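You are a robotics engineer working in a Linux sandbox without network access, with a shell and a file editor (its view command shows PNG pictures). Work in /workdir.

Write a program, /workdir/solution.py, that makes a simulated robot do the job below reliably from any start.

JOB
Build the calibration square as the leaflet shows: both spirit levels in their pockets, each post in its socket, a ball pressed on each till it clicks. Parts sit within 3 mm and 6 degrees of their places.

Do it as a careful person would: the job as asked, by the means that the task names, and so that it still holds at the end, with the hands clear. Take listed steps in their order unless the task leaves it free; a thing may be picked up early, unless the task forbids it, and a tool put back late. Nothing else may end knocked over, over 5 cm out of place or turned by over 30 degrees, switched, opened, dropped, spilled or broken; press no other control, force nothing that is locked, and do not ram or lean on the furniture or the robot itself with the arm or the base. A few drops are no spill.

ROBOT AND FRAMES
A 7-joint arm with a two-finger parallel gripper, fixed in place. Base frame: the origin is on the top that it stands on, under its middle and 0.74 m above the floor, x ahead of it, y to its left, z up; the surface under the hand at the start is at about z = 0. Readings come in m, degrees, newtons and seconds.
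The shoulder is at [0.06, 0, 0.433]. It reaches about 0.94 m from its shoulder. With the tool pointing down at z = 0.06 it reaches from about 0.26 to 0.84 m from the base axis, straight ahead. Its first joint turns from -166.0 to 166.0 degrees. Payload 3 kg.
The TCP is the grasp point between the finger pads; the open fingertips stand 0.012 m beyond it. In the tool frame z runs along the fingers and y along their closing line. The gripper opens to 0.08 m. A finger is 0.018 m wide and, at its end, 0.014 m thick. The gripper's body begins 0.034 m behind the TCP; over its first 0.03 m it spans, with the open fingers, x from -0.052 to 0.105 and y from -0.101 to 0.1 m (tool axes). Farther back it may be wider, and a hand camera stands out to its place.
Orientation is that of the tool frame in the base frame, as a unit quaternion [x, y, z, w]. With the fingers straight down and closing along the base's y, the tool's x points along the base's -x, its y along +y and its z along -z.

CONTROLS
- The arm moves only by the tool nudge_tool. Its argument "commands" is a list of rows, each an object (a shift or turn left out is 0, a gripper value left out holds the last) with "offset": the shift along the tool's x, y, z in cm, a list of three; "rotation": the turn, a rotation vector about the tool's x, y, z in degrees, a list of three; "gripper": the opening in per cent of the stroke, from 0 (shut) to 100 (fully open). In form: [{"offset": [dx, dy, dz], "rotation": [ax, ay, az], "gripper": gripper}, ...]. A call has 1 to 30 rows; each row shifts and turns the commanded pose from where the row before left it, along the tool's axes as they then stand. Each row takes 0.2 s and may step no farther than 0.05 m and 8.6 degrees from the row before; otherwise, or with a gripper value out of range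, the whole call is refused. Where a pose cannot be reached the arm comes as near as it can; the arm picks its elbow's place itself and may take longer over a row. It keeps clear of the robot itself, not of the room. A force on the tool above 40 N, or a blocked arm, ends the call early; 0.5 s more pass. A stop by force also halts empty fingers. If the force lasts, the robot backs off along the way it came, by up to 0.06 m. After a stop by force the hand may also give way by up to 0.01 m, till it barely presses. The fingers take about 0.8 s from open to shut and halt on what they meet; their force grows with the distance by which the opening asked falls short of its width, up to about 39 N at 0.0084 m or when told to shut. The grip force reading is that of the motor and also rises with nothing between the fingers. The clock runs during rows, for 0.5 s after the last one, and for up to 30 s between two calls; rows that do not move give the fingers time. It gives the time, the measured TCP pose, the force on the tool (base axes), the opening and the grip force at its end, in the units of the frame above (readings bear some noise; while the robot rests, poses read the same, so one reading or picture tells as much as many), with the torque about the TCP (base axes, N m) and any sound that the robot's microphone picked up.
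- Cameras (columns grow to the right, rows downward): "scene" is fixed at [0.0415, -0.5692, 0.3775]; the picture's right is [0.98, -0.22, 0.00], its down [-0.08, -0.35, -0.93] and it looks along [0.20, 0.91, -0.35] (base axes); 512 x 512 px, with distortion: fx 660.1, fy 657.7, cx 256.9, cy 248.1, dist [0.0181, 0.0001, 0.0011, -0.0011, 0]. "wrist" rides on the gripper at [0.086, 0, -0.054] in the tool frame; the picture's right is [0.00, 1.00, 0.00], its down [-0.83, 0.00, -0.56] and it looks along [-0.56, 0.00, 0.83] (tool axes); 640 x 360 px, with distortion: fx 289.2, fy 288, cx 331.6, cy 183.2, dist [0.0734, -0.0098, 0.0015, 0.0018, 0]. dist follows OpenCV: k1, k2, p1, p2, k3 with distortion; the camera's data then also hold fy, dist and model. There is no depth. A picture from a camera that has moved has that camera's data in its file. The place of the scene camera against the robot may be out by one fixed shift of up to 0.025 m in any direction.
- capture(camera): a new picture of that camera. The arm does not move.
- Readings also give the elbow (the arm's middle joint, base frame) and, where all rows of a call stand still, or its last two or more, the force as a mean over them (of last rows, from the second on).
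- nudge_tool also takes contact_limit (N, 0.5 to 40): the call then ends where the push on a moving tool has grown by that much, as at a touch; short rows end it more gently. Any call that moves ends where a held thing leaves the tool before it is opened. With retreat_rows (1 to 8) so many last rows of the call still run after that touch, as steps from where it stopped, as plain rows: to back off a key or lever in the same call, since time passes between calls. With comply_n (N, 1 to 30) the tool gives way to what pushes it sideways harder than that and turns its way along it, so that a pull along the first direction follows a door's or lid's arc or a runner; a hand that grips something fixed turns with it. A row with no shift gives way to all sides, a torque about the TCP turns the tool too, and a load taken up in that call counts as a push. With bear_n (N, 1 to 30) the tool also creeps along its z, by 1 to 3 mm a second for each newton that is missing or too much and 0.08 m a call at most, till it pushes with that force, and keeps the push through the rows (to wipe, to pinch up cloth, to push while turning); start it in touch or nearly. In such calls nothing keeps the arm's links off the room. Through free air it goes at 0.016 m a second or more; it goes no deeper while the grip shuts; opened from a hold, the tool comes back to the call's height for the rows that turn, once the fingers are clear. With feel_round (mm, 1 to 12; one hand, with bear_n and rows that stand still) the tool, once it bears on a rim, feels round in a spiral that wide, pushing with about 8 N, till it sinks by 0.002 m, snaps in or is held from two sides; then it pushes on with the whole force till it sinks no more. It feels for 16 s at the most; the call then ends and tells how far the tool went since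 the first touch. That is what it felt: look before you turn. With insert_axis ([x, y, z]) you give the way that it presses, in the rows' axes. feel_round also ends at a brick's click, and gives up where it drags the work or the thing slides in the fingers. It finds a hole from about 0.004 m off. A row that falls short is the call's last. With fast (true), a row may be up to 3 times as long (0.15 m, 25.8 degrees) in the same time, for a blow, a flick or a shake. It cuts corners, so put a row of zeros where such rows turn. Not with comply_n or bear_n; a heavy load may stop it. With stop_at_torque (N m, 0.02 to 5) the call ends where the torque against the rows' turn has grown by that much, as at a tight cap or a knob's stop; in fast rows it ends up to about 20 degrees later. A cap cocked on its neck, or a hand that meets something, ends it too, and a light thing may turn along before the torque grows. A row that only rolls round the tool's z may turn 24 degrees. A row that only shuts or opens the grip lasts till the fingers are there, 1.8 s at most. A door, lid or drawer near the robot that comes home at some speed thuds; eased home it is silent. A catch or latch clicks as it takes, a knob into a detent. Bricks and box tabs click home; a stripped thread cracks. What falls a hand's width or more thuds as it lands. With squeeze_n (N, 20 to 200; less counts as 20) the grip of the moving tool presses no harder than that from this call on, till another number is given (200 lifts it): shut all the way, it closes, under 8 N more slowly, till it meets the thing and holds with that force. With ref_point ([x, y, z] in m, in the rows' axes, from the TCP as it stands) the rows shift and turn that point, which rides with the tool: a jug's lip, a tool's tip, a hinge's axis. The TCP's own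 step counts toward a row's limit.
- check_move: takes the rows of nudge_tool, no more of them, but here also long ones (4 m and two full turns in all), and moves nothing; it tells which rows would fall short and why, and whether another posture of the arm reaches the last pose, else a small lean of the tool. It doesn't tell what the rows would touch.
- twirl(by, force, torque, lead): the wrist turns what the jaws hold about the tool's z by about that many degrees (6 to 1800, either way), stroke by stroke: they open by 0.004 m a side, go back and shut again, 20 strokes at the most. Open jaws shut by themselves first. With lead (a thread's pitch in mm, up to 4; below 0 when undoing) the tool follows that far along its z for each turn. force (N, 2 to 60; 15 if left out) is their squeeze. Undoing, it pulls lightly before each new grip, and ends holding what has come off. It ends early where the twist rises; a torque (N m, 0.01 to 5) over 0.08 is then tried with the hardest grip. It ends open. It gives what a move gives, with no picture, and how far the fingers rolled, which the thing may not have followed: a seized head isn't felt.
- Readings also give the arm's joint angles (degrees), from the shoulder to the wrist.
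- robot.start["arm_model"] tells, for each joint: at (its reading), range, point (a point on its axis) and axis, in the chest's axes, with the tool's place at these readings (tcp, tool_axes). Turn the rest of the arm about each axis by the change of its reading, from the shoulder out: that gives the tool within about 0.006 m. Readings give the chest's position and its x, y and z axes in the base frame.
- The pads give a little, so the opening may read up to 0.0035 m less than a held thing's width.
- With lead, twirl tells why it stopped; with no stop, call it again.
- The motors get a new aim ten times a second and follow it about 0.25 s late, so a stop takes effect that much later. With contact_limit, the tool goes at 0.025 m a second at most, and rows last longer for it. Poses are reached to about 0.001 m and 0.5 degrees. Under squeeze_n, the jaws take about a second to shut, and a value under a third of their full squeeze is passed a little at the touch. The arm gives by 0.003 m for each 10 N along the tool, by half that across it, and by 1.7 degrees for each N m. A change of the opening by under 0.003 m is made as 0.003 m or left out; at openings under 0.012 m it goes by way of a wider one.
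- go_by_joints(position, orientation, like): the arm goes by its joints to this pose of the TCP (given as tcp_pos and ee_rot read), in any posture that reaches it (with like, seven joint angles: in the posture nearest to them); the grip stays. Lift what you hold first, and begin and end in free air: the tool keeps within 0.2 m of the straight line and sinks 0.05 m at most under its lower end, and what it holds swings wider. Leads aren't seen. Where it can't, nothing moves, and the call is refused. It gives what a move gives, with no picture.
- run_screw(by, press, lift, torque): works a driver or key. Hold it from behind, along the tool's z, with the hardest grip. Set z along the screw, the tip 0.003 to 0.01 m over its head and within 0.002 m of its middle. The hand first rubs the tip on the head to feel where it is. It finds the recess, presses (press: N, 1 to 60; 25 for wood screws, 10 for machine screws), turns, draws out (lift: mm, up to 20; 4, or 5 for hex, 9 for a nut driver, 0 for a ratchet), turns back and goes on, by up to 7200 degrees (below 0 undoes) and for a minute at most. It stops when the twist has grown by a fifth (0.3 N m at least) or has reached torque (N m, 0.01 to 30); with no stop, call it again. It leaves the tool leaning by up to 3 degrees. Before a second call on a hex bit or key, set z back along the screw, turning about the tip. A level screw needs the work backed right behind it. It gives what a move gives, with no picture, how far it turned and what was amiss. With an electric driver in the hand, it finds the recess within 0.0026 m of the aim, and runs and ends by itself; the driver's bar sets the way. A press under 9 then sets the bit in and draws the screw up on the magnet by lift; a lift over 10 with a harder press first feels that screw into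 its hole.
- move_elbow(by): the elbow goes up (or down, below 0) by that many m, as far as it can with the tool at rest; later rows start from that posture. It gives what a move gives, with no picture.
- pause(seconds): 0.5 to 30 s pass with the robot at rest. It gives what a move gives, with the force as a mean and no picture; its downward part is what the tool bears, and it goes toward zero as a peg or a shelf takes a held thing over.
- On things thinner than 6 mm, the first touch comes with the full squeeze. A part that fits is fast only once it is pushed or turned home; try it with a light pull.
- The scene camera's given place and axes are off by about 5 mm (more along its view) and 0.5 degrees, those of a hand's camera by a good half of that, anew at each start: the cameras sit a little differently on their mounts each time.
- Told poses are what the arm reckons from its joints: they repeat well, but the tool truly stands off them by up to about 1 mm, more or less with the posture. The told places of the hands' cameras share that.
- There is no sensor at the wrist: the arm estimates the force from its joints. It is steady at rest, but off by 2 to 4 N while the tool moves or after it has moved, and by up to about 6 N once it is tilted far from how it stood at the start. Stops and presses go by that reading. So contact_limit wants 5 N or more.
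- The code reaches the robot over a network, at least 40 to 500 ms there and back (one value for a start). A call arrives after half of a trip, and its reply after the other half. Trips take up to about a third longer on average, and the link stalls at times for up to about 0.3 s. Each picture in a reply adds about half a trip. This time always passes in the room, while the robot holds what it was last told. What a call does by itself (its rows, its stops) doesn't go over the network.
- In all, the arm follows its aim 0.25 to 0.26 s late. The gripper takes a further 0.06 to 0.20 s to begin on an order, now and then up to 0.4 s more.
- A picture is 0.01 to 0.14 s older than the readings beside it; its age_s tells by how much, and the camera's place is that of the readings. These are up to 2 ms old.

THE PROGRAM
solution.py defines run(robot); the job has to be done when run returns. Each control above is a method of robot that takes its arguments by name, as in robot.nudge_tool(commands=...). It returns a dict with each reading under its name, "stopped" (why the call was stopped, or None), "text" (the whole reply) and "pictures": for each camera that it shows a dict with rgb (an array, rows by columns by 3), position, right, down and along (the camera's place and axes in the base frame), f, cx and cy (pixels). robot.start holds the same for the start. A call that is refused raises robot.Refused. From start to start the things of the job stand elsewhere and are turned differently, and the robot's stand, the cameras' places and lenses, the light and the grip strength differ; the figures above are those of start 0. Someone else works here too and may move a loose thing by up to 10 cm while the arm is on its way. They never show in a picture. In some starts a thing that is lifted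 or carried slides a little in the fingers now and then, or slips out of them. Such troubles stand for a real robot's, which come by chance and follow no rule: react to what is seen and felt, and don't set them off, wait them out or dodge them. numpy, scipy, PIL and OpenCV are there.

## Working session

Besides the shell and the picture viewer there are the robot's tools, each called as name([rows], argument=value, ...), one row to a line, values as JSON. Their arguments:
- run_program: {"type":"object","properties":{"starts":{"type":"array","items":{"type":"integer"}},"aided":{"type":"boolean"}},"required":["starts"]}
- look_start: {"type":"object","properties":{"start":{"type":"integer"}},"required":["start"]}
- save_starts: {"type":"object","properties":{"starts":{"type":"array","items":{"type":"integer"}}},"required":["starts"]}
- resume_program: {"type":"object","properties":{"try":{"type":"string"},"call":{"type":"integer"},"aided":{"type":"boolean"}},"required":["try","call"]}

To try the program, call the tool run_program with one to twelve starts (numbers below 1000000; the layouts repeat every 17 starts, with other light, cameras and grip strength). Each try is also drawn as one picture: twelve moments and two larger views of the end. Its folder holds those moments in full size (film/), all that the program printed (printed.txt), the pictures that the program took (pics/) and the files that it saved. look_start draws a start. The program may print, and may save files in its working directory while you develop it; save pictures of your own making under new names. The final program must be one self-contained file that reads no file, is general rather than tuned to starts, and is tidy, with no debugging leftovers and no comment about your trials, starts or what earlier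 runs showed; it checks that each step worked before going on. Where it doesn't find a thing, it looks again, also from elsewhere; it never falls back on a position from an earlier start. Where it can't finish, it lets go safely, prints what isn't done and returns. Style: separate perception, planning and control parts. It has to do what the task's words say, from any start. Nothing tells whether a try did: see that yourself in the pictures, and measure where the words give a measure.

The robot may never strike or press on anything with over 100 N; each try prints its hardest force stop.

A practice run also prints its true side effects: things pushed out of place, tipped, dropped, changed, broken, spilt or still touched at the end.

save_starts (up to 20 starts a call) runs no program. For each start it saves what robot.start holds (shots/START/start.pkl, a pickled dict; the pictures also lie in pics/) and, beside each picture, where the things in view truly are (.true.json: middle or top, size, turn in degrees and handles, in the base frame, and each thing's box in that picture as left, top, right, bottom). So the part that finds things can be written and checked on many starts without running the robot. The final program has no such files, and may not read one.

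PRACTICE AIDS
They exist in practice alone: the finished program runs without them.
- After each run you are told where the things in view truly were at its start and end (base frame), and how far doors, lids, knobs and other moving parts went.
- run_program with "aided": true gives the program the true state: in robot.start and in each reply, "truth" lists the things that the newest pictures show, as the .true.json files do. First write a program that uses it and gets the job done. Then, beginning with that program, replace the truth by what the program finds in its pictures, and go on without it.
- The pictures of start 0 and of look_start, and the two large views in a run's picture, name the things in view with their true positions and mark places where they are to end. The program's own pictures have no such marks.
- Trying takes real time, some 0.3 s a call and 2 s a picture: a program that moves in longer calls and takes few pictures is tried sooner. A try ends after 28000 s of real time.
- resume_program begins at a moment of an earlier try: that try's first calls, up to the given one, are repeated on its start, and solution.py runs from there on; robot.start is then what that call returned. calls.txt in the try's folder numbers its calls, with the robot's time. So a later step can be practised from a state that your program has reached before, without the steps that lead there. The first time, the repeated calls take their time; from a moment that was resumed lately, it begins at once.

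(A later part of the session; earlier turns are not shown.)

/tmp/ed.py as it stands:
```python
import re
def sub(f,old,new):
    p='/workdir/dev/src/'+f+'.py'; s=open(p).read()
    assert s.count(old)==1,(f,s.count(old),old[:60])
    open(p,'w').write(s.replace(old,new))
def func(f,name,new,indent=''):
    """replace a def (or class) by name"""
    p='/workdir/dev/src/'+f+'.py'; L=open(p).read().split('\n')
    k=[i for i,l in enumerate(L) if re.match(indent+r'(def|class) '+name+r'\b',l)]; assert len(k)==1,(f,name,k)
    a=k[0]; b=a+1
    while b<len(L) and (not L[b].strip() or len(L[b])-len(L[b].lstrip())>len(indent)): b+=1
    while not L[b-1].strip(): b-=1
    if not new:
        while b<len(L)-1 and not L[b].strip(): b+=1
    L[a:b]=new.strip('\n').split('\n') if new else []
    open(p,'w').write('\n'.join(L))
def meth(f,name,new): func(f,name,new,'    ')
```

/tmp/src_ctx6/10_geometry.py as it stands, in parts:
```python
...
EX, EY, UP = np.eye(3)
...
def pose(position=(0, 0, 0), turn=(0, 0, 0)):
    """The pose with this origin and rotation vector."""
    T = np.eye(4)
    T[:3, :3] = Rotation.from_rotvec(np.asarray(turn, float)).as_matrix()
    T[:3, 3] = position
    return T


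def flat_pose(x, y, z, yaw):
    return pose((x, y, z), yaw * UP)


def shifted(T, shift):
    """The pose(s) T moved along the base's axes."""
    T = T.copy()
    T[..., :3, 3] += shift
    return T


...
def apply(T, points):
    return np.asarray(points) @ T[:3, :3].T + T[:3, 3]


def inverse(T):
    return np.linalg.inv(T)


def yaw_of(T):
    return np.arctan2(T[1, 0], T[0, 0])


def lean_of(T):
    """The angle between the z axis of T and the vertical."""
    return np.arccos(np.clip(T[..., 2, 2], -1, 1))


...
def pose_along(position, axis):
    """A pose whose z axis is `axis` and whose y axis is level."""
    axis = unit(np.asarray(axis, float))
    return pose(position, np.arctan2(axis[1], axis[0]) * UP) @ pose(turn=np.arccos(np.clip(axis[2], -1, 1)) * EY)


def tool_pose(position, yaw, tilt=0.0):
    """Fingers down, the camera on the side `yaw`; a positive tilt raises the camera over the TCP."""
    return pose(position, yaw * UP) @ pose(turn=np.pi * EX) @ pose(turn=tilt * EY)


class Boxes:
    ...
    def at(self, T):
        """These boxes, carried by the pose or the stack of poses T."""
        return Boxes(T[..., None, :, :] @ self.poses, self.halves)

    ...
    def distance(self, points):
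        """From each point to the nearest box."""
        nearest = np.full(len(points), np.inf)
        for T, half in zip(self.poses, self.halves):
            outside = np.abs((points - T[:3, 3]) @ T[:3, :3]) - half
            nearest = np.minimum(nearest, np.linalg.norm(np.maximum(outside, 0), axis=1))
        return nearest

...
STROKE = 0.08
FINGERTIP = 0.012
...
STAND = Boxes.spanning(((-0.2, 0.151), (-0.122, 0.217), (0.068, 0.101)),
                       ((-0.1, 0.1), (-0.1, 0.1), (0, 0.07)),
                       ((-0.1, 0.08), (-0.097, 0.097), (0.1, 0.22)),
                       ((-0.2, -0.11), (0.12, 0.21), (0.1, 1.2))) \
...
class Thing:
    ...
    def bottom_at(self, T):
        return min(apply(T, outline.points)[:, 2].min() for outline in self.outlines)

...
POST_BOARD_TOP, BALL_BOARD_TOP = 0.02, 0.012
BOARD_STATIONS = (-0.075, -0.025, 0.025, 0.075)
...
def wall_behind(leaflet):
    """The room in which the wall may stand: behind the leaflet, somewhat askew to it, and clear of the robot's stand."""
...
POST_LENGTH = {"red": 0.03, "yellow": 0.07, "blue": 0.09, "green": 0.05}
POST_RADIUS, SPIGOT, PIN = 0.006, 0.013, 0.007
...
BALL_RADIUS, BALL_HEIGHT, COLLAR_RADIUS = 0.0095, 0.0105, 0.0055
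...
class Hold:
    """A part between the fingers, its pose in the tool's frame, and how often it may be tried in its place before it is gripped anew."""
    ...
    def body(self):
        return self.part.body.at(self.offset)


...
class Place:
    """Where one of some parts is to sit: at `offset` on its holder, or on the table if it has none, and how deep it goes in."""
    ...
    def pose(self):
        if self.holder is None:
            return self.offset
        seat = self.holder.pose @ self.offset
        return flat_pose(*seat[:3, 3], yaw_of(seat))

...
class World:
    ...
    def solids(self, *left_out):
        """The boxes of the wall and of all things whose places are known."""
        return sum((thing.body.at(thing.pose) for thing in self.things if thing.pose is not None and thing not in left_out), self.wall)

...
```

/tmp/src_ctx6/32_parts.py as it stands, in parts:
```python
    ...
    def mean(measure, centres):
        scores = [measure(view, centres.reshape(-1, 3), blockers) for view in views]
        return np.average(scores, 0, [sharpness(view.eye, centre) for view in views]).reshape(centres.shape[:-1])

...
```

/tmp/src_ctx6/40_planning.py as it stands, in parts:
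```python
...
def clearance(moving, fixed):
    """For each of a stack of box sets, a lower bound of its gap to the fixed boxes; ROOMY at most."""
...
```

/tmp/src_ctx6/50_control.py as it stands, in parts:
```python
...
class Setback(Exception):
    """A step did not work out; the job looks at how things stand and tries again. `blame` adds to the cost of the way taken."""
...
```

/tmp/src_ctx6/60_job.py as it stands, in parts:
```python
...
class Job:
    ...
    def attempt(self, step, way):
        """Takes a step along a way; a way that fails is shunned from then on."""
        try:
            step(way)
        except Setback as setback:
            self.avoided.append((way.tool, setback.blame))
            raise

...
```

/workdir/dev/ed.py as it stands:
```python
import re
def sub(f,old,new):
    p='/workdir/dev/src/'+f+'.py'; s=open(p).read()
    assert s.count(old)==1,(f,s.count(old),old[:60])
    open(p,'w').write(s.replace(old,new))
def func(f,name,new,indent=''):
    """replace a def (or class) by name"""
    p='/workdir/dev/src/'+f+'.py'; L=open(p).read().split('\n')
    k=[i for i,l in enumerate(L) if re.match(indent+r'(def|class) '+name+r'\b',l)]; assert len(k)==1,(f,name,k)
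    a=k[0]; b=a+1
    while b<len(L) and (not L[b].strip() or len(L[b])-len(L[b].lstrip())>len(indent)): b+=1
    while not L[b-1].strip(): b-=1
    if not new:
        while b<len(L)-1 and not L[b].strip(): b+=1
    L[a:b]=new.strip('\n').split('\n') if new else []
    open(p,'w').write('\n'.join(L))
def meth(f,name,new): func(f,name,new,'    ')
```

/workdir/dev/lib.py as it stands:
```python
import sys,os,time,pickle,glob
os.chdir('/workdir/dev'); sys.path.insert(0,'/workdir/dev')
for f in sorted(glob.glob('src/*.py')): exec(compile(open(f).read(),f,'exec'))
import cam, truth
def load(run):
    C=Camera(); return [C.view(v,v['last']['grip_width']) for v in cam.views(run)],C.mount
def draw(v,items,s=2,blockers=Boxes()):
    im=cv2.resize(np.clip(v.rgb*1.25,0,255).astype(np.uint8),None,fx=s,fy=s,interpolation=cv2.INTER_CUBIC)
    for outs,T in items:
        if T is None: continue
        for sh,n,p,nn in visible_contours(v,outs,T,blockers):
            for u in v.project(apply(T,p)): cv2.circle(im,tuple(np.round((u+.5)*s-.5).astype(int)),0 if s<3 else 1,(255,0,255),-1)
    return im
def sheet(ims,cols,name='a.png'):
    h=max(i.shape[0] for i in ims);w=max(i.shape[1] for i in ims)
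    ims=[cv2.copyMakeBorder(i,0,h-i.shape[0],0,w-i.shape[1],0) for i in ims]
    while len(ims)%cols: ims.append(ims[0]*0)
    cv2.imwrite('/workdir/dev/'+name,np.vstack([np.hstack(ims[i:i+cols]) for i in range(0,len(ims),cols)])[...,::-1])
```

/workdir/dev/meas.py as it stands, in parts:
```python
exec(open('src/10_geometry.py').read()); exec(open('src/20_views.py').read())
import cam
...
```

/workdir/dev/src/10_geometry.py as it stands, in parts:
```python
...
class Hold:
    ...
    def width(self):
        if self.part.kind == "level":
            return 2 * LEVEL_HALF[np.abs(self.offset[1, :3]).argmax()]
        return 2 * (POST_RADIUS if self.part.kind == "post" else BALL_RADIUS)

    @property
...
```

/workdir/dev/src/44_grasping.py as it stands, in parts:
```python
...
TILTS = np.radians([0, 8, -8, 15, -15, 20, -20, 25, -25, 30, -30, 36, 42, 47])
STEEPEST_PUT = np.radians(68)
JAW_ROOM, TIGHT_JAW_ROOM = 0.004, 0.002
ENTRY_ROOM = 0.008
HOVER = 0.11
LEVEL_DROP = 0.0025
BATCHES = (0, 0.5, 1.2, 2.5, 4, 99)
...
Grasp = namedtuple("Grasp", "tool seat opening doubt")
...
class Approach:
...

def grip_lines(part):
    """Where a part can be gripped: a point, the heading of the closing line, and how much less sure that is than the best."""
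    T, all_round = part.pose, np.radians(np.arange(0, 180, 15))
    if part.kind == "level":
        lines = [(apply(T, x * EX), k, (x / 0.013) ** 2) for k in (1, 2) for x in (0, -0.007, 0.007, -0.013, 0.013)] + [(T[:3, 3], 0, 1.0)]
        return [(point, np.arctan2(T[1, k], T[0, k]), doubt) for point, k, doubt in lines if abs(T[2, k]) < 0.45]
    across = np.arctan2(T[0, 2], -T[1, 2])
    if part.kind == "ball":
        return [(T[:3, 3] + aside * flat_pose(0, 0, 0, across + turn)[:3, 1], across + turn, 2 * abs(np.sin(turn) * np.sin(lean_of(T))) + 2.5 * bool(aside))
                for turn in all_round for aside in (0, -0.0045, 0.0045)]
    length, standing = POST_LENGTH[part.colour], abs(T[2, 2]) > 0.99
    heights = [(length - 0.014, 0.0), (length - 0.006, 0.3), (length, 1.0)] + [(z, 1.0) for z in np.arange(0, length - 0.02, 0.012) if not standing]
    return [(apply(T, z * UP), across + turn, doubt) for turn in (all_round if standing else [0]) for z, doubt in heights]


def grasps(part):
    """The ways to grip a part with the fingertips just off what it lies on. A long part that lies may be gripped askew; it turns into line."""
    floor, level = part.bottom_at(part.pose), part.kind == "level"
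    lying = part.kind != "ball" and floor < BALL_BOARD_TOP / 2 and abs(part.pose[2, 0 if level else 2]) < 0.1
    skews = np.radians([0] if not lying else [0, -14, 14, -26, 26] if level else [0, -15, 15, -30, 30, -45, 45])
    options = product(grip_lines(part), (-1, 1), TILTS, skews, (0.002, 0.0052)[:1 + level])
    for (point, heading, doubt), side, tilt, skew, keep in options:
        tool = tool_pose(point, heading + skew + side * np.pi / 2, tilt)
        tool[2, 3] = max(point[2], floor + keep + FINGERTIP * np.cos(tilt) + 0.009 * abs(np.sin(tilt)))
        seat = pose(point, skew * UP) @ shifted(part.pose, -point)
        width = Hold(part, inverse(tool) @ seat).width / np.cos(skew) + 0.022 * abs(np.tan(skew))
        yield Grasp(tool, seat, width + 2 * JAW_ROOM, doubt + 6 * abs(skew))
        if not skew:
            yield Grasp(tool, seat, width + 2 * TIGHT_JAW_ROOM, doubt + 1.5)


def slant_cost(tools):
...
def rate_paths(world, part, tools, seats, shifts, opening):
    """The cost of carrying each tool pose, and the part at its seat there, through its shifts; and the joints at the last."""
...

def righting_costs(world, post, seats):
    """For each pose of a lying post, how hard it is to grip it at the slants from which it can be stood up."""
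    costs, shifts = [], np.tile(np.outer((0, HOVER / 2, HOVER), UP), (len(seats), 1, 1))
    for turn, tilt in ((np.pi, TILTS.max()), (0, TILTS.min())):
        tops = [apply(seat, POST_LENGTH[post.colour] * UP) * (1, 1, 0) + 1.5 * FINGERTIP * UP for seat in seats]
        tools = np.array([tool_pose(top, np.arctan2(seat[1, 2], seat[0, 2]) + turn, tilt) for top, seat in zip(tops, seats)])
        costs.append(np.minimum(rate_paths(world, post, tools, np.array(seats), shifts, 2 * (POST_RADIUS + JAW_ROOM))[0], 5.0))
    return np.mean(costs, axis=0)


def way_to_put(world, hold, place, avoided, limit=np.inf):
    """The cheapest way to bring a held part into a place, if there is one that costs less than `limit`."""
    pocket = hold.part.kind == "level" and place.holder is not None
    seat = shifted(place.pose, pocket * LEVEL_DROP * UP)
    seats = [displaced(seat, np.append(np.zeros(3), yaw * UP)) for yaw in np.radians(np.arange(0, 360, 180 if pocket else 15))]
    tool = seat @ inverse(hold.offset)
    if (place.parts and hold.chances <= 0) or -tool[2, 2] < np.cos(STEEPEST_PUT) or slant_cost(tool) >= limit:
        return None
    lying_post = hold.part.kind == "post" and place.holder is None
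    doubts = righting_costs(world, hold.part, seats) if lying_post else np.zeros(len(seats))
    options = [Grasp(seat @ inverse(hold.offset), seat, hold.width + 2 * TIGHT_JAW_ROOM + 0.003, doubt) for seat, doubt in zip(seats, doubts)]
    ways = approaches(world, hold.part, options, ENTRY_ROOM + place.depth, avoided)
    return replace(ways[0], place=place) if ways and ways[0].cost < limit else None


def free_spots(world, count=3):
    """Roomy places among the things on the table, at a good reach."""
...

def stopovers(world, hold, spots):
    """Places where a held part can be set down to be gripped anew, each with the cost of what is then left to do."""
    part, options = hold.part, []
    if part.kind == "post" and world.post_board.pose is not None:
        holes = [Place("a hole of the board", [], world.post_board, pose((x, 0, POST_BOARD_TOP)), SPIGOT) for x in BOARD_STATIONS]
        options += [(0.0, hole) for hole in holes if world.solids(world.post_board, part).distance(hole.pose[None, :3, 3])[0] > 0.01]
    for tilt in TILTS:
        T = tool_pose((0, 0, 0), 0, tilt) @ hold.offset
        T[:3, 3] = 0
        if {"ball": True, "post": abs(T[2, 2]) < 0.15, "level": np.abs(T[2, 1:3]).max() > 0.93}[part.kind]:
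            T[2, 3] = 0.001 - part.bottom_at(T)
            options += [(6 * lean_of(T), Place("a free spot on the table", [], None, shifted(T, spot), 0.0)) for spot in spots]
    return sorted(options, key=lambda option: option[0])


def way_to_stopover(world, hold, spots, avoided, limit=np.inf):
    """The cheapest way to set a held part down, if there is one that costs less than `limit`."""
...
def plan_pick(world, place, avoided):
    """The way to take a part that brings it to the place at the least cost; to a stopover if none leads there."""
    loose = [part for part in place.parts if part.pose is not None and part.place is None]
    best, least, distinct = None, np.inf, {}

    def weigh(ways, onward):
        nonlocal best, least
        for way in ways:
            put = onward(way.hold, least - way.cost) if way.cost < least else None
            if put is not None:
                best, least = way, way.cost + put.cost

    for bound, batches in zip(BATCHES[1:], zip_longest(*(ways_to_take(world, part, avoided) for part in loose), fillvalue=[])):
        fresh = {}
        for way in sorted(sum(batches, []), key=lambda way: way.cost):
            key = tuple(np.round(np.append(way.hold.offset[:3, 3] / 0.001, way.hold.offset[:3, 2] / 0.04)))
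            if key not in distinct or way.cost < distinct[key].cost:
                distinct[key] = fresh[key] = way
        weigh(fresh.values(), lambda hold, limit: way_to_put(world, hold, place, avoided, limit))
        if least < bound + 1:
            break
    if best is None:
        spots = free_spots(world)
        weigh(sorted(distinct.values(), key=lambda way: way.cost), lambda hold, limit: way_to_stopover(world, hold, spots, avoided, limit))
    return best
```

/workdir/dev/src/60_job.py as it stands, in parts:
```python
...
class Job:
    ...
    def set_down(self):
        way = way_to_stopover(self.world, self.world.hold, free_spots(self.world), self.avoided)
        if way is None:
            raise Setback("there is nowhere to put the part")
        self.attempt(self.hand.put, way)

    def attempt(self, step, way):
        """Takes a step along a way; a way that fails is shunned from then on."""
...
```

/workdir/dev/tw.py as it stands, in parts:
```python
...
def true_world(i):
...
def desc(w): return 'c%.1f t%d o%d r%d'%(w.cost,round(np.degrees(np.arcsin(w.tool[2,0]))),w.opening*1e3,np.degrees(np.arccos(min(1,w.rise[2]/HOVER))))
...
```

```bash
cd /workdir/dev; cat > /tmp/e3.py <<'EOF'
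import sys; sys.path.insert(0,'/workdir/dev')
from ed import *
func('44_grasping','grip_lines','''
def grip_lines(part):
    """Where a part can be gripped: a point, the heading of the closing line, and how much less sure that is than the best."""
    T, all_round = part.pose, np.radians(np.arange(0, 180, 15))
    headings = np.arctan2(T[1, :3], T[0, :3])

    def sidelong(point, heading, doubt):
        return [(point + aside * flat_pose(0, 0, 0, heading)[:3, 1], heading, doubt + 2.5 * bool(aside)) for aside in (0, -0.0045, 0.0045)]

    if part.kind == "ball":
        return sum((sidelong(T[:3, 3], headings[2] + turn, 2 * abs(np.cos(turn) * np.sin(lean_of(T)))) for turn in all_round), [])
    if part.kind == "level":
        lines = [(apply(T, x * EX), headings[k], (x / 0.013) ** 2) for k in (1, 2) if abs(T[2, k]) < 0.45 for x in (0, -0.007, 0.007, -0.013, 0.013)]
        return lines + (sidelong(T[:3, 3], headings[0], 1.0) if abs(T[2, 0]) < 0.45 else [])
    length = POST_LENGTH[part.colour]
    near_top = [(length - 0.014, 0.0), (length - 0.006, 0.3), (length, 1.0)]
    if abs(T[2, 2]) > 0.99:
        return [(apply(T, z * UP), heading, doubt) for heading in all_round for z, doubt in near_top]
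    lines = [(apply(T, z * UP), headings[2] + np.pi / 2, doubt) for z, doubt in near_top + [(z, 1.0) for z in np.arange(0, length - 0.02, 0.012)]]
    return lines + (sidelong(apply(T, (length + PIN - SPIGOT) / 2 * UP), headings[2], 3.0) if abs(T[2, 2]) < 0.1 else [])
''')
func('44_grasping','grasps','''
def grasps(part):
    """The ways to grip a part with the fingertips just off what it lies on. A long part that lies may be gripped askew; it turns into line."""
    floor = part.bottom_at(part.pose)
    lying = part.kind != "ball" and floor < BALL_BOARD_TOP / 2 and abs(part.pose[2, 0 if part.kind == "level" else 2]) < 0.1
    options = product(grip_lines(part), (-1, 1), TILTS, SKEWS[part.kind] if lying else [0], TIP_ROOMS[part.kind])
    for (point, heading, doubt), side, tilt, skew, keep in options:
        tool = tool_pose(point, heading + skew + side * np.pi / 2, tilt)
        tool[2, 3] = max(point[2], floor + keep + fingertip_depth(tilt))
        seat = pose(point, skew * UP) @ shifted(part.pose, -point)
        width = Hold(part, inverse(tool) @ seat).width / np.cos(skew) + 0.022 * abs(np.tan(skew))
        if width + 2 * JAW_ROOM < STROKE:
            yield Grasp(tool, seat, width + 2 * JAW_ROOM, doubt + 6 * abs(skew) + 3 * (keep > 0.006))
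            if not skew:
                yield Grasp(tool, seat, width + 2 * TIGHT_JAW_ROOM, doubt + 1.5 + 3 * (keep > 0.006))
''')
sub('44_grasping','''JAW_ROOM, TIGHT''','''SKEWS = {"level": np.radians([0, -14, 14, -26, 26]), "post": np.radians([0, -15, 15, -30, 30, -45, 45])}
TIP_ROOMS = {"level": (0.002, 0.0052, 0.0085), "post": (0.002,), "ball": (0.002,)}
JAW_ROOM, TIGHT''')
sub('44_grasping','''def grip_lines(''','''def fingertip_depth(tilt):
    """How far the fingers reach below the TCP."""
    return FINGERTIP * np.cos(tilt) + 0.009 * abs(np.sin(tilt))


def grip_lines(''')
func('44_grasping','stopovers','''
def resting_lean(part, T):
    """The lean at which a part comes to rest when it is let go on the table in the pose T."""
    if part.kind == "ball":
        return 0.0 if lean_of(T) < np.radians(20) else max(lean_of(T), np.radians(80))
    return np.round(lean_of(T) / (np.pi / 2)) * np.pi / 2 if part.kind == "level" else np.pi / 2


def stopovers(world, hold, spots):
    """Places where a held part can be set down to be gripped anew, each with the cost of what is then left to do."""
    part, options = hold.part, []
    if part.kind == "post" and world.post_board.pose is not None:
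        holes = [Place("a hole of the board", [], world.post_board, pose((x, 0, POST_BOARD_TOP)), SPIGOT) for x in BOARD_STATIONS]
        options += [(0.0, hole) for hole in holes if world.solids(world.post_board, part).distance(hole.pose[None, :3, 3])[0] > 0.01]
    for tilt in TILTS:
        T = tool_pose((0, 0, 0), 0, tilt) @ hold.offset
        drop = max(0.0, fingertip_depth(tilt) + part.bottom_at(T) + 0.001)
        T = shifted(T, (0.001 + drop - part.bottom_at(T)) * UP - T[:3, 3] * (1, 1, 0))
        topple = abs(resting_lean(part, T) - lean_of(T))
        if drop < HIGHEST_DROP and (part.kind == "ball" or topple < np.radians(25)):
            left_to_do = 10 * resting_lean(part, T) + 5 * topple + (drop / 0.004) ** 2
            options += [(left_to_do, Place("a free spot on the table", [], None, shifted(T, spot), 0.0)) for spot in spots]
    return sorted(options, key=lambda option: option[0])
''')
sub('44_grasping','LEVEL_DROP = 0.0025','LEVEL_DROP, HIGHEST_DROP = 0.0025, 0.012')
sub('10_geometry','''        return 2 * (POST_RADIUS if self.part.kind == "post" else BALL_RADIUS)
''','''        if self.part.kind == "post":
            return SPIGOT + POST_LENGTH[self.part.colour] + PIN if abs(self.offset[1, 2]) > 0.7 else 2 * POST_RADIUS
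        return 2 * BALL_RADIUS
''')
EOF
python /tmp/e3.py
cat > lp3.py <<'EOF'
# planner loop for dropped parts of any kind
from tw import *
def drop(W,p,pl,home,rng):
    while True:
        s=rng.choice([0,1,rng.random()]); c=(home*s+pl.pose[:3,3]*(1-s))*(1,1,0)+np.append(rng.normal(0,.05,2),0); a=rng.uniform(0,7)
        if p.kind=='post': p.pose=pose_along(c+.006*UP,(np.cos(a),np.sin(a),0))
        elif p.kind=='level': p.pose=flat_pose(*c[:2],.0075,a)@pose(turn=rng.integers(4)*np.pi/2*EX)
        else: p.pose=flat_pose(*c[:2],.0095,a)@pose(turn=np.radians(rng.uniform(64,180))*EY)
        if clearance(p.body.at(p.pose[None]),W.solids(p)+STAND)[0]>.001 and .25<np.hypot(c[0]-.06,c[1])<.85: return
def rest(p):
    T=p.pose; c=T[:3,3]*(1,1,0)
    if p.kind=='post': return pose_along(c+.006*UP,T[:3,2]*(1,1,0))
    if p.kind=='level': return flat_pose(*c[:2],.0075,yaw_of(T))@pose(turn=np.round(np.arctan2(T[2,1],T[2,2])/(np.pi/2))*np.pi/2*EX)
    l=lean_of(T); l=0 if l<np.radians(25) else max(l,np.radians(70)); return flat_pose(*c[:2],.01,np.arctan2(T[1,2],T[0,2]))@pose(turn=l*EY)
def job(i):
    rng=np.random.default_rng(i+SEED); o=[]; W=true_world(i)
    if W.leaflet.pose is not None: W.wall=wall_behind(W.leaflet.pose)
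    for pl in W.places:
        p=next((q for q in pl.parts if q.place is None and q.pose is not None),None)
        if p is None or not pl.ready: continue
        if p.kind in KINDS:
            drop(W,p,pl,p.pose[:3,3].copy(),rng); parts=pl.parts; pl.parts=[p]
            t=time.time(); line='%d %s at %s lean %d:'%(i,p.name,p.pose[:2,3].round(2),np.degrees(lean_of(p.pose)))
            for k in range(6):
                w=plan_pick(W,pl,[])
                if w is None: line+=' NONE %s'%{t.name[:6]:int(1e3*clearance(p.body.at(p.pose[None]),t.body.at(t.pose))[0]) for t in W.things if t is not p and t.pose is not None and clearance(p.body.at(p.pose[None]),t.body.at(t.pose))[0]<.03}; break
                p.pose=None
                u=way_to_put(W,w.hold,pl,[]) or way_to_stopover(W,w.hold,free_spots(W),[])
                p.pose=u.tool@w.hold.offset
                line+=' [%s > %s %s]'%(' '.join(desc(w).split()[:3]),' '.join(desc(u).split()[:2]),'HOME' if u.place is pl else 'lean %d z %.0f'%(np.degrees(lean_of(p.pose)),p.bottom_at(p.pose)*1e3) if u.place.holder is None else 'hole')
                if u.place is pl: break
                if u.place.holder is None: p.pose=rest(p)
            o.append('%d|'%k+line+' %.0fs'%(time.time()-t)); pl.parts=parts
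        p.place=pl; p.pose=pl.pose
    return '\n'.join(o)
KINDS=sys.argv[1].split(','); SEED=int(sys.argv[2])
if __name__=='__main__':
    from multiprocessing import Pool
    for o in Pool(2).imap(job,[int(a) for a in sys.argv[3:]] or range(17)): print(o,flush=True)
EOF
time OMP_NUM_THREADS=1 timeout 570 python lp3.py level 0 | cut -c1-210
```

```text
2|0 spirit level at [0.18 0.26] lean 89: [c1.3 t-15 o23 > c15.7 t0 lean 89 z 1] [c3.4 t47 o48 > c2.7 t-20 lean 23 z 2] [c0.1 t0 o23 > c1.1 t0 HOME] 20s
0|0 spirit level at [0.36 0.25] lean 0: [c0.0 t0 o23 > c1.1 t0 HOME] 1s
5|1 spirit level at [0.51 0.29] lean 180: [c1.3 t-20 o23 > c19.7 t47 lean 113 z 1] [c1.3 t-25 o23 > c19.3 t47 lean 108 z 1] [c1.3 t-25 o23 > c19.3 t47 lean 108 z 1] [c1.3 t-25 o23 > c19.3 t47 lean 108 z 1] [c1.
1|1 spirit level at [0.51 0.26] lean 89: [c2.0 t-20 o48 > c4.2 t47 lean 22 z 3] [c0.1 t0 o23 > c1.1 t0 HOME] 14s
0|2 spirit level at [0.61 0.18] lean 0: [c0.0 t0 o23 > c1.5 t0 HOME] 2s
0|2 spirit level at [0.33 0.28] lean 0: NONE {'frame': 6} 1s
1|3 spirit level at [ 0.15 -0.67] lean 89: [c3.9 t-20 o55 > c4.1 t47 lean 22 z 3] [c3.9 t20 o48 > c1.5 t20 HOME] 22s
5|3 spirit level at [ 0.14 -0.45] lean 180: [c1.9 t47 o23 > c18.3 t-25 lean 108 z 1] [c1.9 t47 o23 > c18.3 t-25 lean 108 z 1] [c1.9 t47 o23 > c18.3 t-25 lean 108 z 1] [c1.9 t47 o23 > c18.3 t-25 lean 108 z 1] [c
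5|4 spirit level at [0.25 0.34] lean 180: [c1.0 t-25 o23 > c19.3 t42 lean 113 z 1] [c1.6 t42 o23 > c18.7 t-25 lean 113 z 1] [c1.0 t-25 o23 > c19.3 t42 lean 113 z 1] [c1.6 t42 o23 > c18.7 t-25 lean 113 z 1] [c1.
1|4 spirit level at [0.4  0.35] lean 90: [c2.8 t-20 o48 > c4.2 t47 lean 22 z 3] [c0.0 t0 o23 > c1.1 t0 HOME] 5s
0|5 spirit level at [ 0.32 -0.04] lean 0: [c0.2 t15 o23 > c1.3 t15 HOME] 1s
0|5 spirit level at [ 0.22 -0.28] lean 0: [c0.4 t0 o23 > c1.1 t0 HOME] 2s
1|6 spirit level at [0.38 0.11] lean 90: [c4.2 t-20 o55 > c4.1 t47 lean 22 z 3] [c0.0 t0 o23 > c1.1 t0 HOME] 7s
2|6 spirit level at [ 0.25 -0.19] lean 90: [c0.9 t8 o23 > c15.7 t0 lean 90 z 1] [c3.7 t36 o48 > c3.6 t-30 lean 24 z 2] [c0.0 t0 o23 > c1.1 t0 HOME] 24s
0|7 spirit level at [ 0.36 -0.13] lean 0: [c0.5 t0 o23 > c1.1 t0 HOME] 1s
1|7 spirit level at [0.42 0.05] lean 90: [c4.2 t-20 o55 > c5.2 t47 lean 23 z 3] [c0.0 t0 o23 > c1.1 t0 HOME] 6s
1|8 spirit level at [ 0.46 -0.16] lean 90: [c3.3 t36 o48 > c3.9 t-30 lean 23 z 2] [c0.0 t0 o23 > c1.1 t0 HOME] 12s
1|8 spirit level at [ 0.82 -0.21] lean 89: [c2.5 t-20 o48 > c4.6 t47 lean 22 z 3] [c0.1 t8 o23 > c1.1 t8 HOME] 8s
2|9 spirit level at [0.31 0.17] lean 89: [c0.3 t8 o23 > c15.7 t0 lean 89 z 1] [c2.5 t-20 o48 > c4.1 t47 lean 23 z 3] [c0.4 t8 o23 > c1.7 t8 HOME] 24s
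1|9 spirit level at [ 0.45 -0.14] lean 90: [c3.2 t47 o48 > c2.7 t-20 lean 23 z 2] [c0.0 t0 o23 > c1.1 t0 HOME] 12s
5|10 spirit level at [0.28 0.22] lean 180: [c1.9 t47 o23 > c18.3 t-25 lean 108 z 1] [c1.0 t-25 o23 > c19.3 t42 lean 113 z 1] [c1.6 t42 o23 > c18.7 t-25 lean 113 z 1] [c1.0 t-25 o23 > c19.3 t42 lean 113 z 1] [c1
0|10 spirit level at [ 0.37 -0.06] lean 0: [c0.2 t0 o23 > c1.1 t0 HOME] 1s
1|11 spirit level at [0.43 0.08] lean 89: [c5.1 t-20 o63 > c4.1 t47 lean 22 z 3] [c0.1 t8 o23 > c1.1 t8 HOME] 12s
0|11 spirit level at [0.71 0.32] lean 0: [c0.1 t0 o23 > c1.1 t0 HOME] 1s
1|12 spirit level at [0.46 0.17] lean 90: [c3.8 t-20 o48 > c4.4 t47 lean 23 z 3] [c0.0 t0 o23 > c1.1 t0 HOME] 14s
5|12 spirit level at [0.24 0.22] lean 180: [c1.5 t-20 o23 > c19.7 t47 lean 113 z 1] [c0.7 t-20 o23 > c19.7 t47 lean 113 z 1] [c0.7 t-20 o23 > c19.7 t47 lean 113 z 1] [c0.7 t-20 o23 > c19.7 t47 lean 113 z 1] [c0
1|13 spirit level at [0.38 0.21] lean 90: [c9.7 t-25 o63 > c3.6 t42 lean 23 z 1] [c0.0 t0 o23 > c1.1 t0 HOME] 8s
5|13 spirit level at [0.38 0.48] lean 180: [c1.0 t-25 o23 > c19.2 t47 lean 108 z 1] [c1.9 t47 o23 > c18.3 t-25 lean 108 z 1] [c1.0 t-25 o23 > c19.2 t47 lean 108 z 1] [c1.9 t47 o23 > c18.3 t-25 lean 108 z 1] [c1
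1|14 spirit level at [0.51 0.31] lean 89: [c1.9 t-20 o48 > c4.1 t47 lean 23 z 3] [c0.0 t0 o23 > c1.1 t0 HOME] 14s
0|14 spirit level at [0.64 0.54] lean 0: NONE {} 1s
1|15 spirit level at [ 0.02 -0.57] lean 90: [c3.0 t47 o48 > c2.7 t-20 lean 23 z 2] [c0.0 t0 o23 > c1.1 t0 HOME] 15s
5|15 spirit level at [ 0.2  -0.36] lean 179: [c2.5 t47 o23 > c18.3 t-25 lean 108 z 1] [c1.0 t-25 o23 > c19.2 t47 lean 108 z 1] [c1.9 t47 o23 > c18.3 t-25 lean 108 z 1] [c1.0 t-25 o23 > c19.2 t47 lean 108 z 1] [
1|16 spirit level at [0.68 0.07] lean 89: [c1.9 t-20 o48 > c4.2 t47 lean 22 z 3] [c0.1 t8 o23 > c1.4 t8 HOME] 14s
1|16 spirit level at [0.54 0.18] lean 90: [c3.1 t36 o48 > c3.7 t-30 lean 24 z 2] [c0.0 t0 o23 > c1.1 t0 HOME] 11s
real	5m38.225s
user	10m36.981s
sys	0m2.221s
```

```bash
cd /workdir/dev; cat > /tmp/e4.py <<'EOF'
import sys; sys.path.insert(0,'/workdir/dev')
from ed import *
func('44_grasping','resting_lean','''
def settling(part, T):
    """The lean at which a part comes to rest when it is let go on the table in the pose T, and how far it turns on the way."""
    lean = lean_of(T)
    if part.kind == "level":
        return np.round(lean / (np.pi / 2)) * np.pi / 2, np.arccos(min(1.0, np.abs(T[2, 1:3]).max()))
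    rest = np.pi / 2 if part.kind == "post" else 0.0 if lean < np.radians(20) else max(lean, np.radians(80))
    return rest, abs(rest - lean)
''')
sub('44_grasping','topple = abs(resting_lean(part, T) - lean_of(T))','rest, topple = settling(part, T)')
sub('44_grasping','10 * resting_lean(part, T) + 5 * topple','10 * rest + 8 * topple')
EOF
python /tmp/e4.py; (OMP_NUM_THREADS=1 timeout 250 python lp3.py level 0 1 3 4 15 | cut -c1-230;  OMP_NUM_THREADS=1 timeout 300 python lp3.py ball 0 0 1 2 3 4 5| cut -c1-210)
```

```text
2|1 spirit level at [0.51 0.29] lean 180: [c2.5 t-30 o48 > c20.4 t42 lean 108 z 4] [c4.0 t-20 o55 > c5.4 t47 lean 22 z 3] [c0.1 t0 o23 > c1.5 t0 HOME] 22s
1|1 spirit level at [0.51 0.26] lean 89: [c2.0 t-20 o48 > c5.4 t47 lean 22 z 3] [c0.1 t0 o23 > c1.1 t0 HOME] 11s
1|3 spirit level at [ 0.15 -0.67] lean 89: [c3.9 t-20 o55 > c5.3 t47 lean 22 z 3] [c3.9 t20 o48 > c1.5 t20 HOME] 18s
2|3 spirit level at [ 0.14 -0.45] lean 180: [c5.1 t-30 o48 > c19.5 t47 lean 103 z 1] [c2.3 t-20 o48 > c5.4 t47 lean 22 z 3] [c0.1 t8 o23 > c1.4 t8 HOME] 19s
2|4 spirit level at [0.25 0.34] lean 180: [c5.9 t47 o48 > c19.0 t-30 lean 103 z 1] [c2.8 t36 o48 > c4.9 t-30 lean 23 z 2] [c0.0 t0 o23 > c1.1 t0 HOME] 20s
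1|4 spirit level at [0.4  0.35] lean 90: [c2.8 t-20 o48 > c5.4 t47 lean 22 z 3] [c0.0 t0 o23 > c1.1 t0 HOME] 5s
1|15 spirit level at [ 0.02 -0.57] lean 90: [c3.0 t47 o48 > c3.9 t-20 lean 23 z 2] [c0.0 t0 o23 > c1.1 t0 HOME] 12s
3|15 spirit level at [ 0.2  -0.36] lean 179: [c0.2 t0 o23 > c31.4 t0 lean 180 z 1] [c5.3 t42 o48 > c19.7 t-30 lean 108 z 1] [c2.1 t-20 o48 > c5.3 t47 lean 22 z 3] [c2.0 t-25 o48 > c2.1 t-25 HOME] 31s
5|0 ball at [0.41 0.05] lean 169: [c1.5 t-30 o27 > c19.4 t47 lean 92 z 6] [c0.1 t8 o27 > c14.5 t20 lean 80 z 1] [c0.1 t8 o27 > c14.2 t8 lean 80 z 1] [c0.1 t8 o27 > c14.2 t8 lean 80 z 1] [c0.1 t8 o27 > c14.2 t8 
5|0 ball at [0.13 0.29] lean 158: [c3.9 t-20 o27 > c18.8 t47 lean 92 z 5] [c0.1 t8 o27 > c14.4 t20 lean 80 z 1] [c0.1 t8 o27 > c14.1 t8 lean 80 z 1] [c0.1 t8 o27 > c14.1 t8 lean 80 z 1] [c0.1 t8 o27 > c14.1 t8 
5|0 ball at [ 0.26 -0.19] lean 164: [c2.5 t47 o27 > c18.0 t-25 lean 92 z 5] [c0.1 t8 o27 > c14.3 t20 lean 80 z 1] [c0.1 t8 o27 > c14.0 t8 lean 80 z 1] [c0.1 t8 o27 > c14.0 t8 lean 80 z 1] [c0.1 t8 o27 > c14.0 t
1|0 ball at [0.36 0.15] lean 78: [c1.9 t47 o27 > c2.5 t-25 lean 6 z 3] [c0.2 t0 o27 > c0.0 t0 HOME] 9s
4|1 ball at [0.52 0.12] lean 113: [c0.4 t0 o27 > c15.7 t30 lean 83 z 4] [c0.1 t8 o27 > c14.6 t8 lean 83 z 1] [c0.0 t0 o27 > c14.5 t0 lean 83 z 1] [c6.5 t-25 o27 > c6.9 t47 lean 18 z 7] [c0.1 t8 o27 > c0.1 t8 HO
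2|1 ball at [0.53 0.29] lean 151: [c1.0 t-25 o27 > c17.1 t47 lean 79 z 5] [c5.5 t-20 o27 > c4.6 t47 lean 18 z 1] [c0.3 t15 o27 > c0.4 t15 HOME] 20s
3|1 ball at [0.58 0.14] lean 79: [c0.0 t0 o27 > c14.0 t0 lean 79 z 1] [c0.0 t0 o27 > c14.0 t0 lean 79 z 1] [c0.6 t-15 o27 > c4.6 t47 lean 17 z 2] [c0.1 t8 o27 > c0.1 t8 HOME] 28s
3|1 ball at [0.56 0.32] lean 154: [c1.4 t-20 o27 > c18.5 t47 lean 90 z 5] [c1.1 t8 o27 > c14.3 t20 lean 79 z 1] [c3.8 t-20 o27 > c4.8 t47 lean 19 z 2] [c0.1 t0 o27 > c0.1 t0 HOME] 27s
0|2 ball at [0.26 0.19] lean 148: NONE {'frame': 2, 'spirit': 24, 'yellow': 22} 0s
3|2 ball at [0.34 0.11] lean 129: [c4.2 t42 o27 > c19.7 t-15 lean 110 z 2] [c0.2 t15 o27 > c14.4 t-15 lean 80 z 1] [c1.1 t-25 o27 > c3.4 t47 lean 8 z 3] [c0.3 t15 o27 > c0.3 t15 HOME] 37s
2|2 ball at [0.63 0.07] lean 123: [c0.4 t-15 o27 > c15.2 t25 lean 83 z 2] [c1.6 t36 o27 > c4.0 t-30 lean 17 z 2] [c0.1 t8 o27 > c0.1 t8 HOME] 34s
5|2 ball at [0.67 0.23] lean 144: [c0.7 t-20 o27 > c16.6 t42 lean 82 z 4] [c0.0 t0 o27 > c14.4 t0 lean 82 z 1] [c0.0 t0 o27 > c14.4 t0 lean 82 z 1] [c0.0 t0 o27 > c14.4 t0 lean 82 z 1] [c0.0 t0 o27 > c14.4 t0 l
```

```bash
cd /workdir/dev; grep -n "settling\|8 \* topple" src/44_grasping.py; cat > /tmp/e5.py <<'EOF'
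import sys; sys.path.insert(0,'/workdir/dev')
from ed import *
sub('44_grasping','10 * rest + 8 * topple','20 * rest + 10 * topple')
sub('44_grasping','''        tool[2, 3] = max(point[2], floor + keep + fingertip_depth(tilt))
''','''        above = max(0.0, floor + keep + fingertip_depth(tilt) - point[2])
        tool = shifted(tool, above * UP - min(above, 0.006) * tool[:3, 2] * (1, 1, 0))
''')
sub('60_job','''            raise Setback("there is nowhere to put the part")
        self.attempt(self.hand.put, way)
''','''            raise Setback("there is nowhere to put the part")
        self.attempt(self.hand.put, way)
        self.avoided.append((way.tool, Setback.blame))
''')
EOF
python /tmp/e5.py; OMP_NUM_THREADS=1 timeout 560 python lp3.py ball 0 0 1 2 3 4 5| cut -c1-220
```

```text
188:def settling(part, T):
207:        rest, topple = settling(part, T)
209:            left_to_do = 10 * rest + 8 * topple + (drop / 0.004) ** 2
5|0 ball at [0.41 0.05] lean 169: [c2.0 t47 o27 > c33.9 t-30 lean 92 z 1] [c0.1 t8 o27 > c28.6 t20 lean 80 z 2] [c0.1 t8 o27 > c28.3 t8 lean 80 z 1] [c0.1 t8 o27 > c28.3 t8 lean 80 z 1] [c0.1 t8 o27 > c28.3 t8 lean 80 z 
5|0 ball at [0.13 0.29] lean 158: [c5.1 t-25 o27 > c32.6 t47 lean 87 z 3] [c0.1 t8 o27 > c28.2 t15 lean 80 z 1] [c0.1 t8 o27 > c28.1 t8 lean 80 z 1] [c0.1 t8 o27 > c28.1 t8 lean 80 z 1] [c0.1 t8 o27 > c28.1 t8 lean 80 z 
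5|0 ball at [ 0.26 -0.19] lean 164: [c2.5 t47 o27 > c31.9 t-30 lean 87 z 1] [c0.1 t8 o27 > c28.2 t15 lean 80 z 1] [c0.1 t8 o27 > c28.0 t8 lean 80 z 1] [c0.1 t8 o27 > c28.0 t8 lean 80 z 1] [c0.1 t8 o27 > c28.0 t8 lean 80 
1|0 ball at [0.36 0.15] lean 78: [c1.4 t-30 o27 > c2.3 t47 lean 1 z 2] [c1.1 t15 o27 > c0.2 t15 HOME] 10s
2|1 ball at [0.52 0.12] lean 113: [c0.6 t8 o27 > c29.8 t42 lean 80 z 3] [c2.8 t-20 o27 > c5.4 t47 lean 19 z 1] [c0.1 t8 o27 > c0.1 t8 HOME] 20s
2|1 ball at [0.53 0.29] lean 151: [c1.4 t-30 o27 > c29.7 t42 lean 79 z 2] [c0.8 t-15 o27 > c5.0 t47 lean 17 z 1] [c0.3 t15 o27 > c0.3 t15 HOME] 26s
3|1 ball at [0.58 0.14] lean 79: [c0.0 t0 o27 > c28.0 t0 lean 79 z 1] [c0.0 t0 o27 > c28.0 t0 lean 79 z 1] [c0.7 t-15 o27 > c5.1 t47 lean 17 z 1] [c0.1 t8 o27 > c0.1 t8 HOME] 35s
3|1 ball at [0.56 0.32] lean 154: [c1.5 t-20 o27 > c33.6 t47 lean 90 z 3] [c1.1 t8 o27 > c28.3 t20 lean 79 z 1] [c3.8 t-20 o27 > c5.3 t47 lean 19 z 1] [c0.1 t0 o27 > c0.1 t0 HOME] 27s
0|2 ball at [0.26 0.19] lean 148: NONE {'frame': 2, 'spirit': 24, 'yellow': 22} 0s
3|2 ball at [0.34 0.11] lean 129: [c6.3 t47 o23 > c31.8 t-30 lean 86 z 1] [c0.0 t0 o27 > c28.2 t-8 lean 78 z 1] [c0.4 t-15 o27 > c4.9 t47 lean 16 z 1] [c0.3 t15 o27 > c0.3 t15 HOME] 32s
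2|2 ball at [0.63 0.07] lean 123: [c0.4 t-15 o27 > c29.0 t30 lean 78 z 2] [c1.4 t-25 o27 > c3.0 t47 lean 6 z 1] [c0.2 t8 o27 > c0.1 t8 HOME] 36s
3|2 ball at [0.67 0.23] lean 144: [c1.5 t-30 o27 > c29.3 t36 lean 78 z 2] [c0.0 t0 o27 > c28.2 t0 lean 78 z 1] [c1.7 t-15 o27 > c4.8 t47 lean 16 z 1] [c0.1 t0 o27 > c0.0 t0 HOME] 39s
2|3 ball at [ 0.34 -0.41] lean 96: [c0.1 t8 o27 > c28.4 t-8 lean 80 z 1] [c0.4 t-15 o27 > c5.2 t47 lean 18 z 1] [c0.6 t25 o27 > c0.8 t25 HOME] 60s
4|3 ball at [ 0.3  -0.73] lean 176: [c2.8 t-25 o27 > c39.8 t47 lean 107 z 3] [c0.1 t-8 o27 > c28.3 t20 lean 79 z 2] [c0.0 t0 o27 > c27.9 t0 lean 79 z 1] [c0.4 t-15 o27 > c5.0 t47 lean 17 z 1] [c0.4 t20 o27 > c0.5 t20 HOM
3|3 ball at [ 0.15 -0.24] lean 172: [c3.2 t-15 o27 > c40.9 t47 lean 111 z 3] [c0.6 t-8 o27 > c28.7 t25 lean 79 z 2] [c0.4 t-15 o27 > c4.9 t47 lean 17 z 1] [c0.9 t30 o27 > c0.9 t30 HOME] 31s
3|3 ball at [ 0.36 -0.41] lean 89: [c0.8 t8 o27 > c28.7 t20 lean 77 z 2] [c0.0 t0 o27 > c28.3 t0 lean 77 z 1] [c0.4 t-15 o27 > c4.7 t47 lean 15 z 1] [c0.1 t0 o27 > c0.0 t0 HOME] 41s
2|4 ball at [0.36 0.25] lean 107: [c3.3 t-15 o27 > c29.2 t36 lean 79 z 2] [c0.5 t-15 o27 > c5.1 t47 lean 17 z 1] [c0.2 t8 o27 > c0.1 t8 HOME] 18s
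3|4 ball at [0.47 0.11] lean 175: [c3.0 t47 o27 > c39.0 t-30 lean 107 z 1] [c0.4 t20 o27 > c28.1 t-8 lean 79 z 1] [c0.7 t-20 o27 > c4.2 t47 lean 12 z 1] [c0.1 t0 o27 > c0.0 t0 HOME] 30s
3|4 ball at [0.32 0.3 ] lean 172: [c2.6 t-30 o27 > c38.1 t47 lean 102 z 3] [c0.6 t8 o27 > c28.3 t-15 lean 79 z 1] [c0.7 t-20 o27 > c4.3 t47 lean 12 z 1] [c0.1 t0 o27 > c0.0 t0 HOME] 38s
2|4 ball at [0.63 0.42] lean 119: [c0.8 t8 o27 > c30.4 t47 lean 80 z 3] [c2.9 t-15 o27 > c5.2 t47 lean 18 z 1] [c0.1 t0 o27 > c0.0 t0 HOME] 14s
2|5 ball at [ 0.38 -0.28] lean 139: [c3.4 t42 o27 > c30.0 t-30 lean 78 z 1] [c4.4 t-20 o27 > c5.5 t47 lean 18 z 1] [c0.1 t0 o27 > c0.1 t0 HOME] 18s
2|5 ball at [ 0.66 -0.05] lean 109: [c0.4 t-15 o27 > c28.2 t15 lean 79 z 1] [c0.9 t-15 o27 > c5.4 t47 lean 17 z 1] [c0.1 t0 o27 > c0.0 t0 HOME] 22s
1|5 ball at [ 0.15 -0.26] lean 95: [c1.9 t-30 o27 > c5.5 t47 lean 18 z 1] [c0.1 t0 o27 > c0.0 t0 HOME] 13s
3|5 ball at [ 0.5  -0.26] lean 167: [c6.4 t-25 o27 > c36.3 t47 lean 97 z 1] [c0.5 t8 o27 > c29.0 t25 lean 80 z 2] [c3.0 t-20 o27 > c4.6 t47 lean 13 z 1] [c0.1 t0 o27 > c0.0 t0 HOME] 21s
```

```bash
cd /workdir/dev; cat > /tmp/e6.py <<'EOF'
import sys; sys.path.insert(0,'/workdir/dev')
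from ed import *
func('44_grasping','righting_costs','''
def righting_costs(world, part, seats):
    """For each pose of a toppled part, how hard it is to grip it at the slants from which it can be set upright."""
    costs, shifts = [], np.tile(np.outer((0, HOVER / 2, HOVER), UP), (len(seats), 1, 1))
    tops = [apply(seat, POST_LENGTH.get(part.colour, 0) * UP) * (1, 1, 0) + 1.5 * FINGERTIP * UP for seat in seats]
    for turn, tilt in ((np.pi, TILTS.max()), (0, TILTS.min())):
        tools = np.array([tool_pose(top, np.arctan2(seat[1, 2], seat[0, 2]) + turn, tilt) for top, seat in zip(tops, seats)])
        costs.append(np.minimum(rate_paths(world, part, tools, np.array(seats), shifts, STROKE / 2)[0], 6.0))
    return np.mean(costs, axis=0)
''')
sub('44_grasping','''    lying_post = hold.part.kind == "post" and place.holder is None
    doubts = righting_costs(world, hold.part, seats) if lying_post else np.zeros(len(seats))
''','''    doubts = righting_costs(world, hold.part, seats) if lean_of(seat) > np.radians(45) else np.zeros(len(seats))
''')
sub('44_grasping','''        weigh(sorted(distinct.values(), key=lambda way: way.cost), lambda hold, limit: way_to_stopover(world, hold, spots, avoided, limit))
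''','''        hopeful = sorted(distinct.values(), key=lambda way: way.cost + min((left for left, _ in stopovers(world, way.hold, spots)), default=np.inf))
        weigh(hopeful, lambda hold, limit: way_to_stopover(world, hold, spots, avoided, limit - 1))
''')
EOF
python /tmp/e6.py; OMP_NUM_THREADS=1 timeout 560 python lp3.py ball 0 0 1 2 3 | cut -c1-200
```

```text
2|0 ball at [0.41 0.05] lean 169: [c2.0 t47 o27 > c35.0 t-30 lean 92 z 1] [c2.3 t-30 o27 > c4.7 t47 lean 15 z 1] [c0.2 t8 o27 > c0.1 t8 HOME] 55s
2|0 ball at [0.13 0.29] lean 158: [c5.1 t-25 o27 > c33.5 t47 lean 87 z 3] [c2.3 t-30 o27 > c3.7 t47 lean 10 z 1] [c0.2 t8 o27 > c0.1 t8 HOME] 28s
2|0 ball at [ 0.26 -0.19] lean 164: [c2.5 t47 o27 > c33.0 t-30 lean 87 z 1] [c2.3 t-30 o27 > c3.7 t47 lean 10 z 1] [c0.2 t8 o27 > c0.1 t8 HOME] 27s
1|0 ball at [0.36 0.15] lean 78: [c1.4 t-30 o27 > c2.3 t47 lean 1 z 2] [c1.1 t15 o27 > c0.2 t15 HOME] 13s
2|1 ball at [0.52 0.12] lean 113: [c0.6 t8 o27 > c30.4 t42 lean 80 z 3] [c1.6 t-30 o27 > c2.5 t47 lean 3 z 1] [c0.1 t8 o27 > c0.1 t8 HOME] 20s
2|1 ball at [0.53 0.29] lean 151: [c1.0 t-25 o27 > c30.7 t47 lean 79 z 3] [c1.7 t-30 o27 > c2.4 t47 lean 2 z 1] [c0.3 t15 o27 > c0.3 t15 HOME] 26s
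2|1 ball at [0.58 0.14] lean 79: [c0.0 t0 o27 > c28.1 t0 lean 79 z 1] [c1.5 t-30 o27 > c2.5 t47 lean 2 z 1] [c0.1 t8 o27 > c0.1 t8 HOME] 24s
3|1 ball at [0.56 0.32] lean 154: [c1.5 t-20 o27 > c39.6 t47 lean 90 z 3] [c2.3 t-8 o27 > c28.7 t8 lean 78 z 1] [c1.9 t-30 o27 > c2.3 t47 lean 1 z 1] [c0.1 t0 o27 > c0.0 t0 HOME] 86s
0|2 ball at [0.26 0.19] lean 148: NONE {'frame': 2, 'spirit': 24, 'yellow': 22} 0s
2|2 ball at [0.34 0.11] lean 129: [c6.3 t47 o23 > c32.3 t-30 lean 86 z 1] [c1.6 t-30 o27 > c3.7 t47 lean 9 z 1] [c0.3 t15 o27 > c0.3 t15 HOME] 16s
2|2 ball at [0.63 0.07] lean 123: [c0.1 t-8 o27 > c29.9 t36 lean 79 z 3] [c1.6 t-30 o27 > c2.4 t47 lean 2 z 1] [c0.2 t8 o27 > c0.1 t8 HOME] 41s
2|2 ball at [0.67 0.23] lean 144: [c1.5 t-30 o27 > c34.3 t20 lean 94 z 1] [c1.7 t-30 o27 > c5.0 t47 lean 17 z 1] [c0.1 t0 o27 > c0.0 t0 HOME] 36s
2|3 ball at [ 0.34 -0.41] lean 96: [c0.1 t8 o27 > c29.0 t25 lean 79 z 2] [c1.6 t-30 o27 > c2.4 t47 lean 2 z 1] [c0.6 t25 o27 > c0.8 t25 HOME] 25s
3|3 ball at [ 0.3  -0.73] lean 176: [c2.8 t-25 o27 > c40.6 t47 lean 107 z 3] [c0.2 t-8 o27 > c28.7 t20 lean 79 z 2] [c1.6 t-30 o27 > c2.4 t47 lean 2 z 1] [c0.4 t20 o27 > c0.5 t20 HOME] 33s
3|3 ball at [ 0.15 -0.24] lean 172: [c3.2 t-15 o27 > c41.8 t47 lean 111 z 3] [c0.1 t-8 o27 > c29.6 t25 lean 78 z 2] [c1.9 t-30 o27 > c2.1 t47 lean 1 z 2] [c0.9 t30 o27 > c0.9 t30 HOME] 31s
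2|3 ball at [ 0.36 -0.41] lean 89: [c0.8 t8 o27 > c29.2 t15 lean 82 z 1] [c1.5 t-30 o27 > c2.9 t47 lean 5 z 1] [c0.1 t0 o27 > c0.0 t0 HOME] 17s
```

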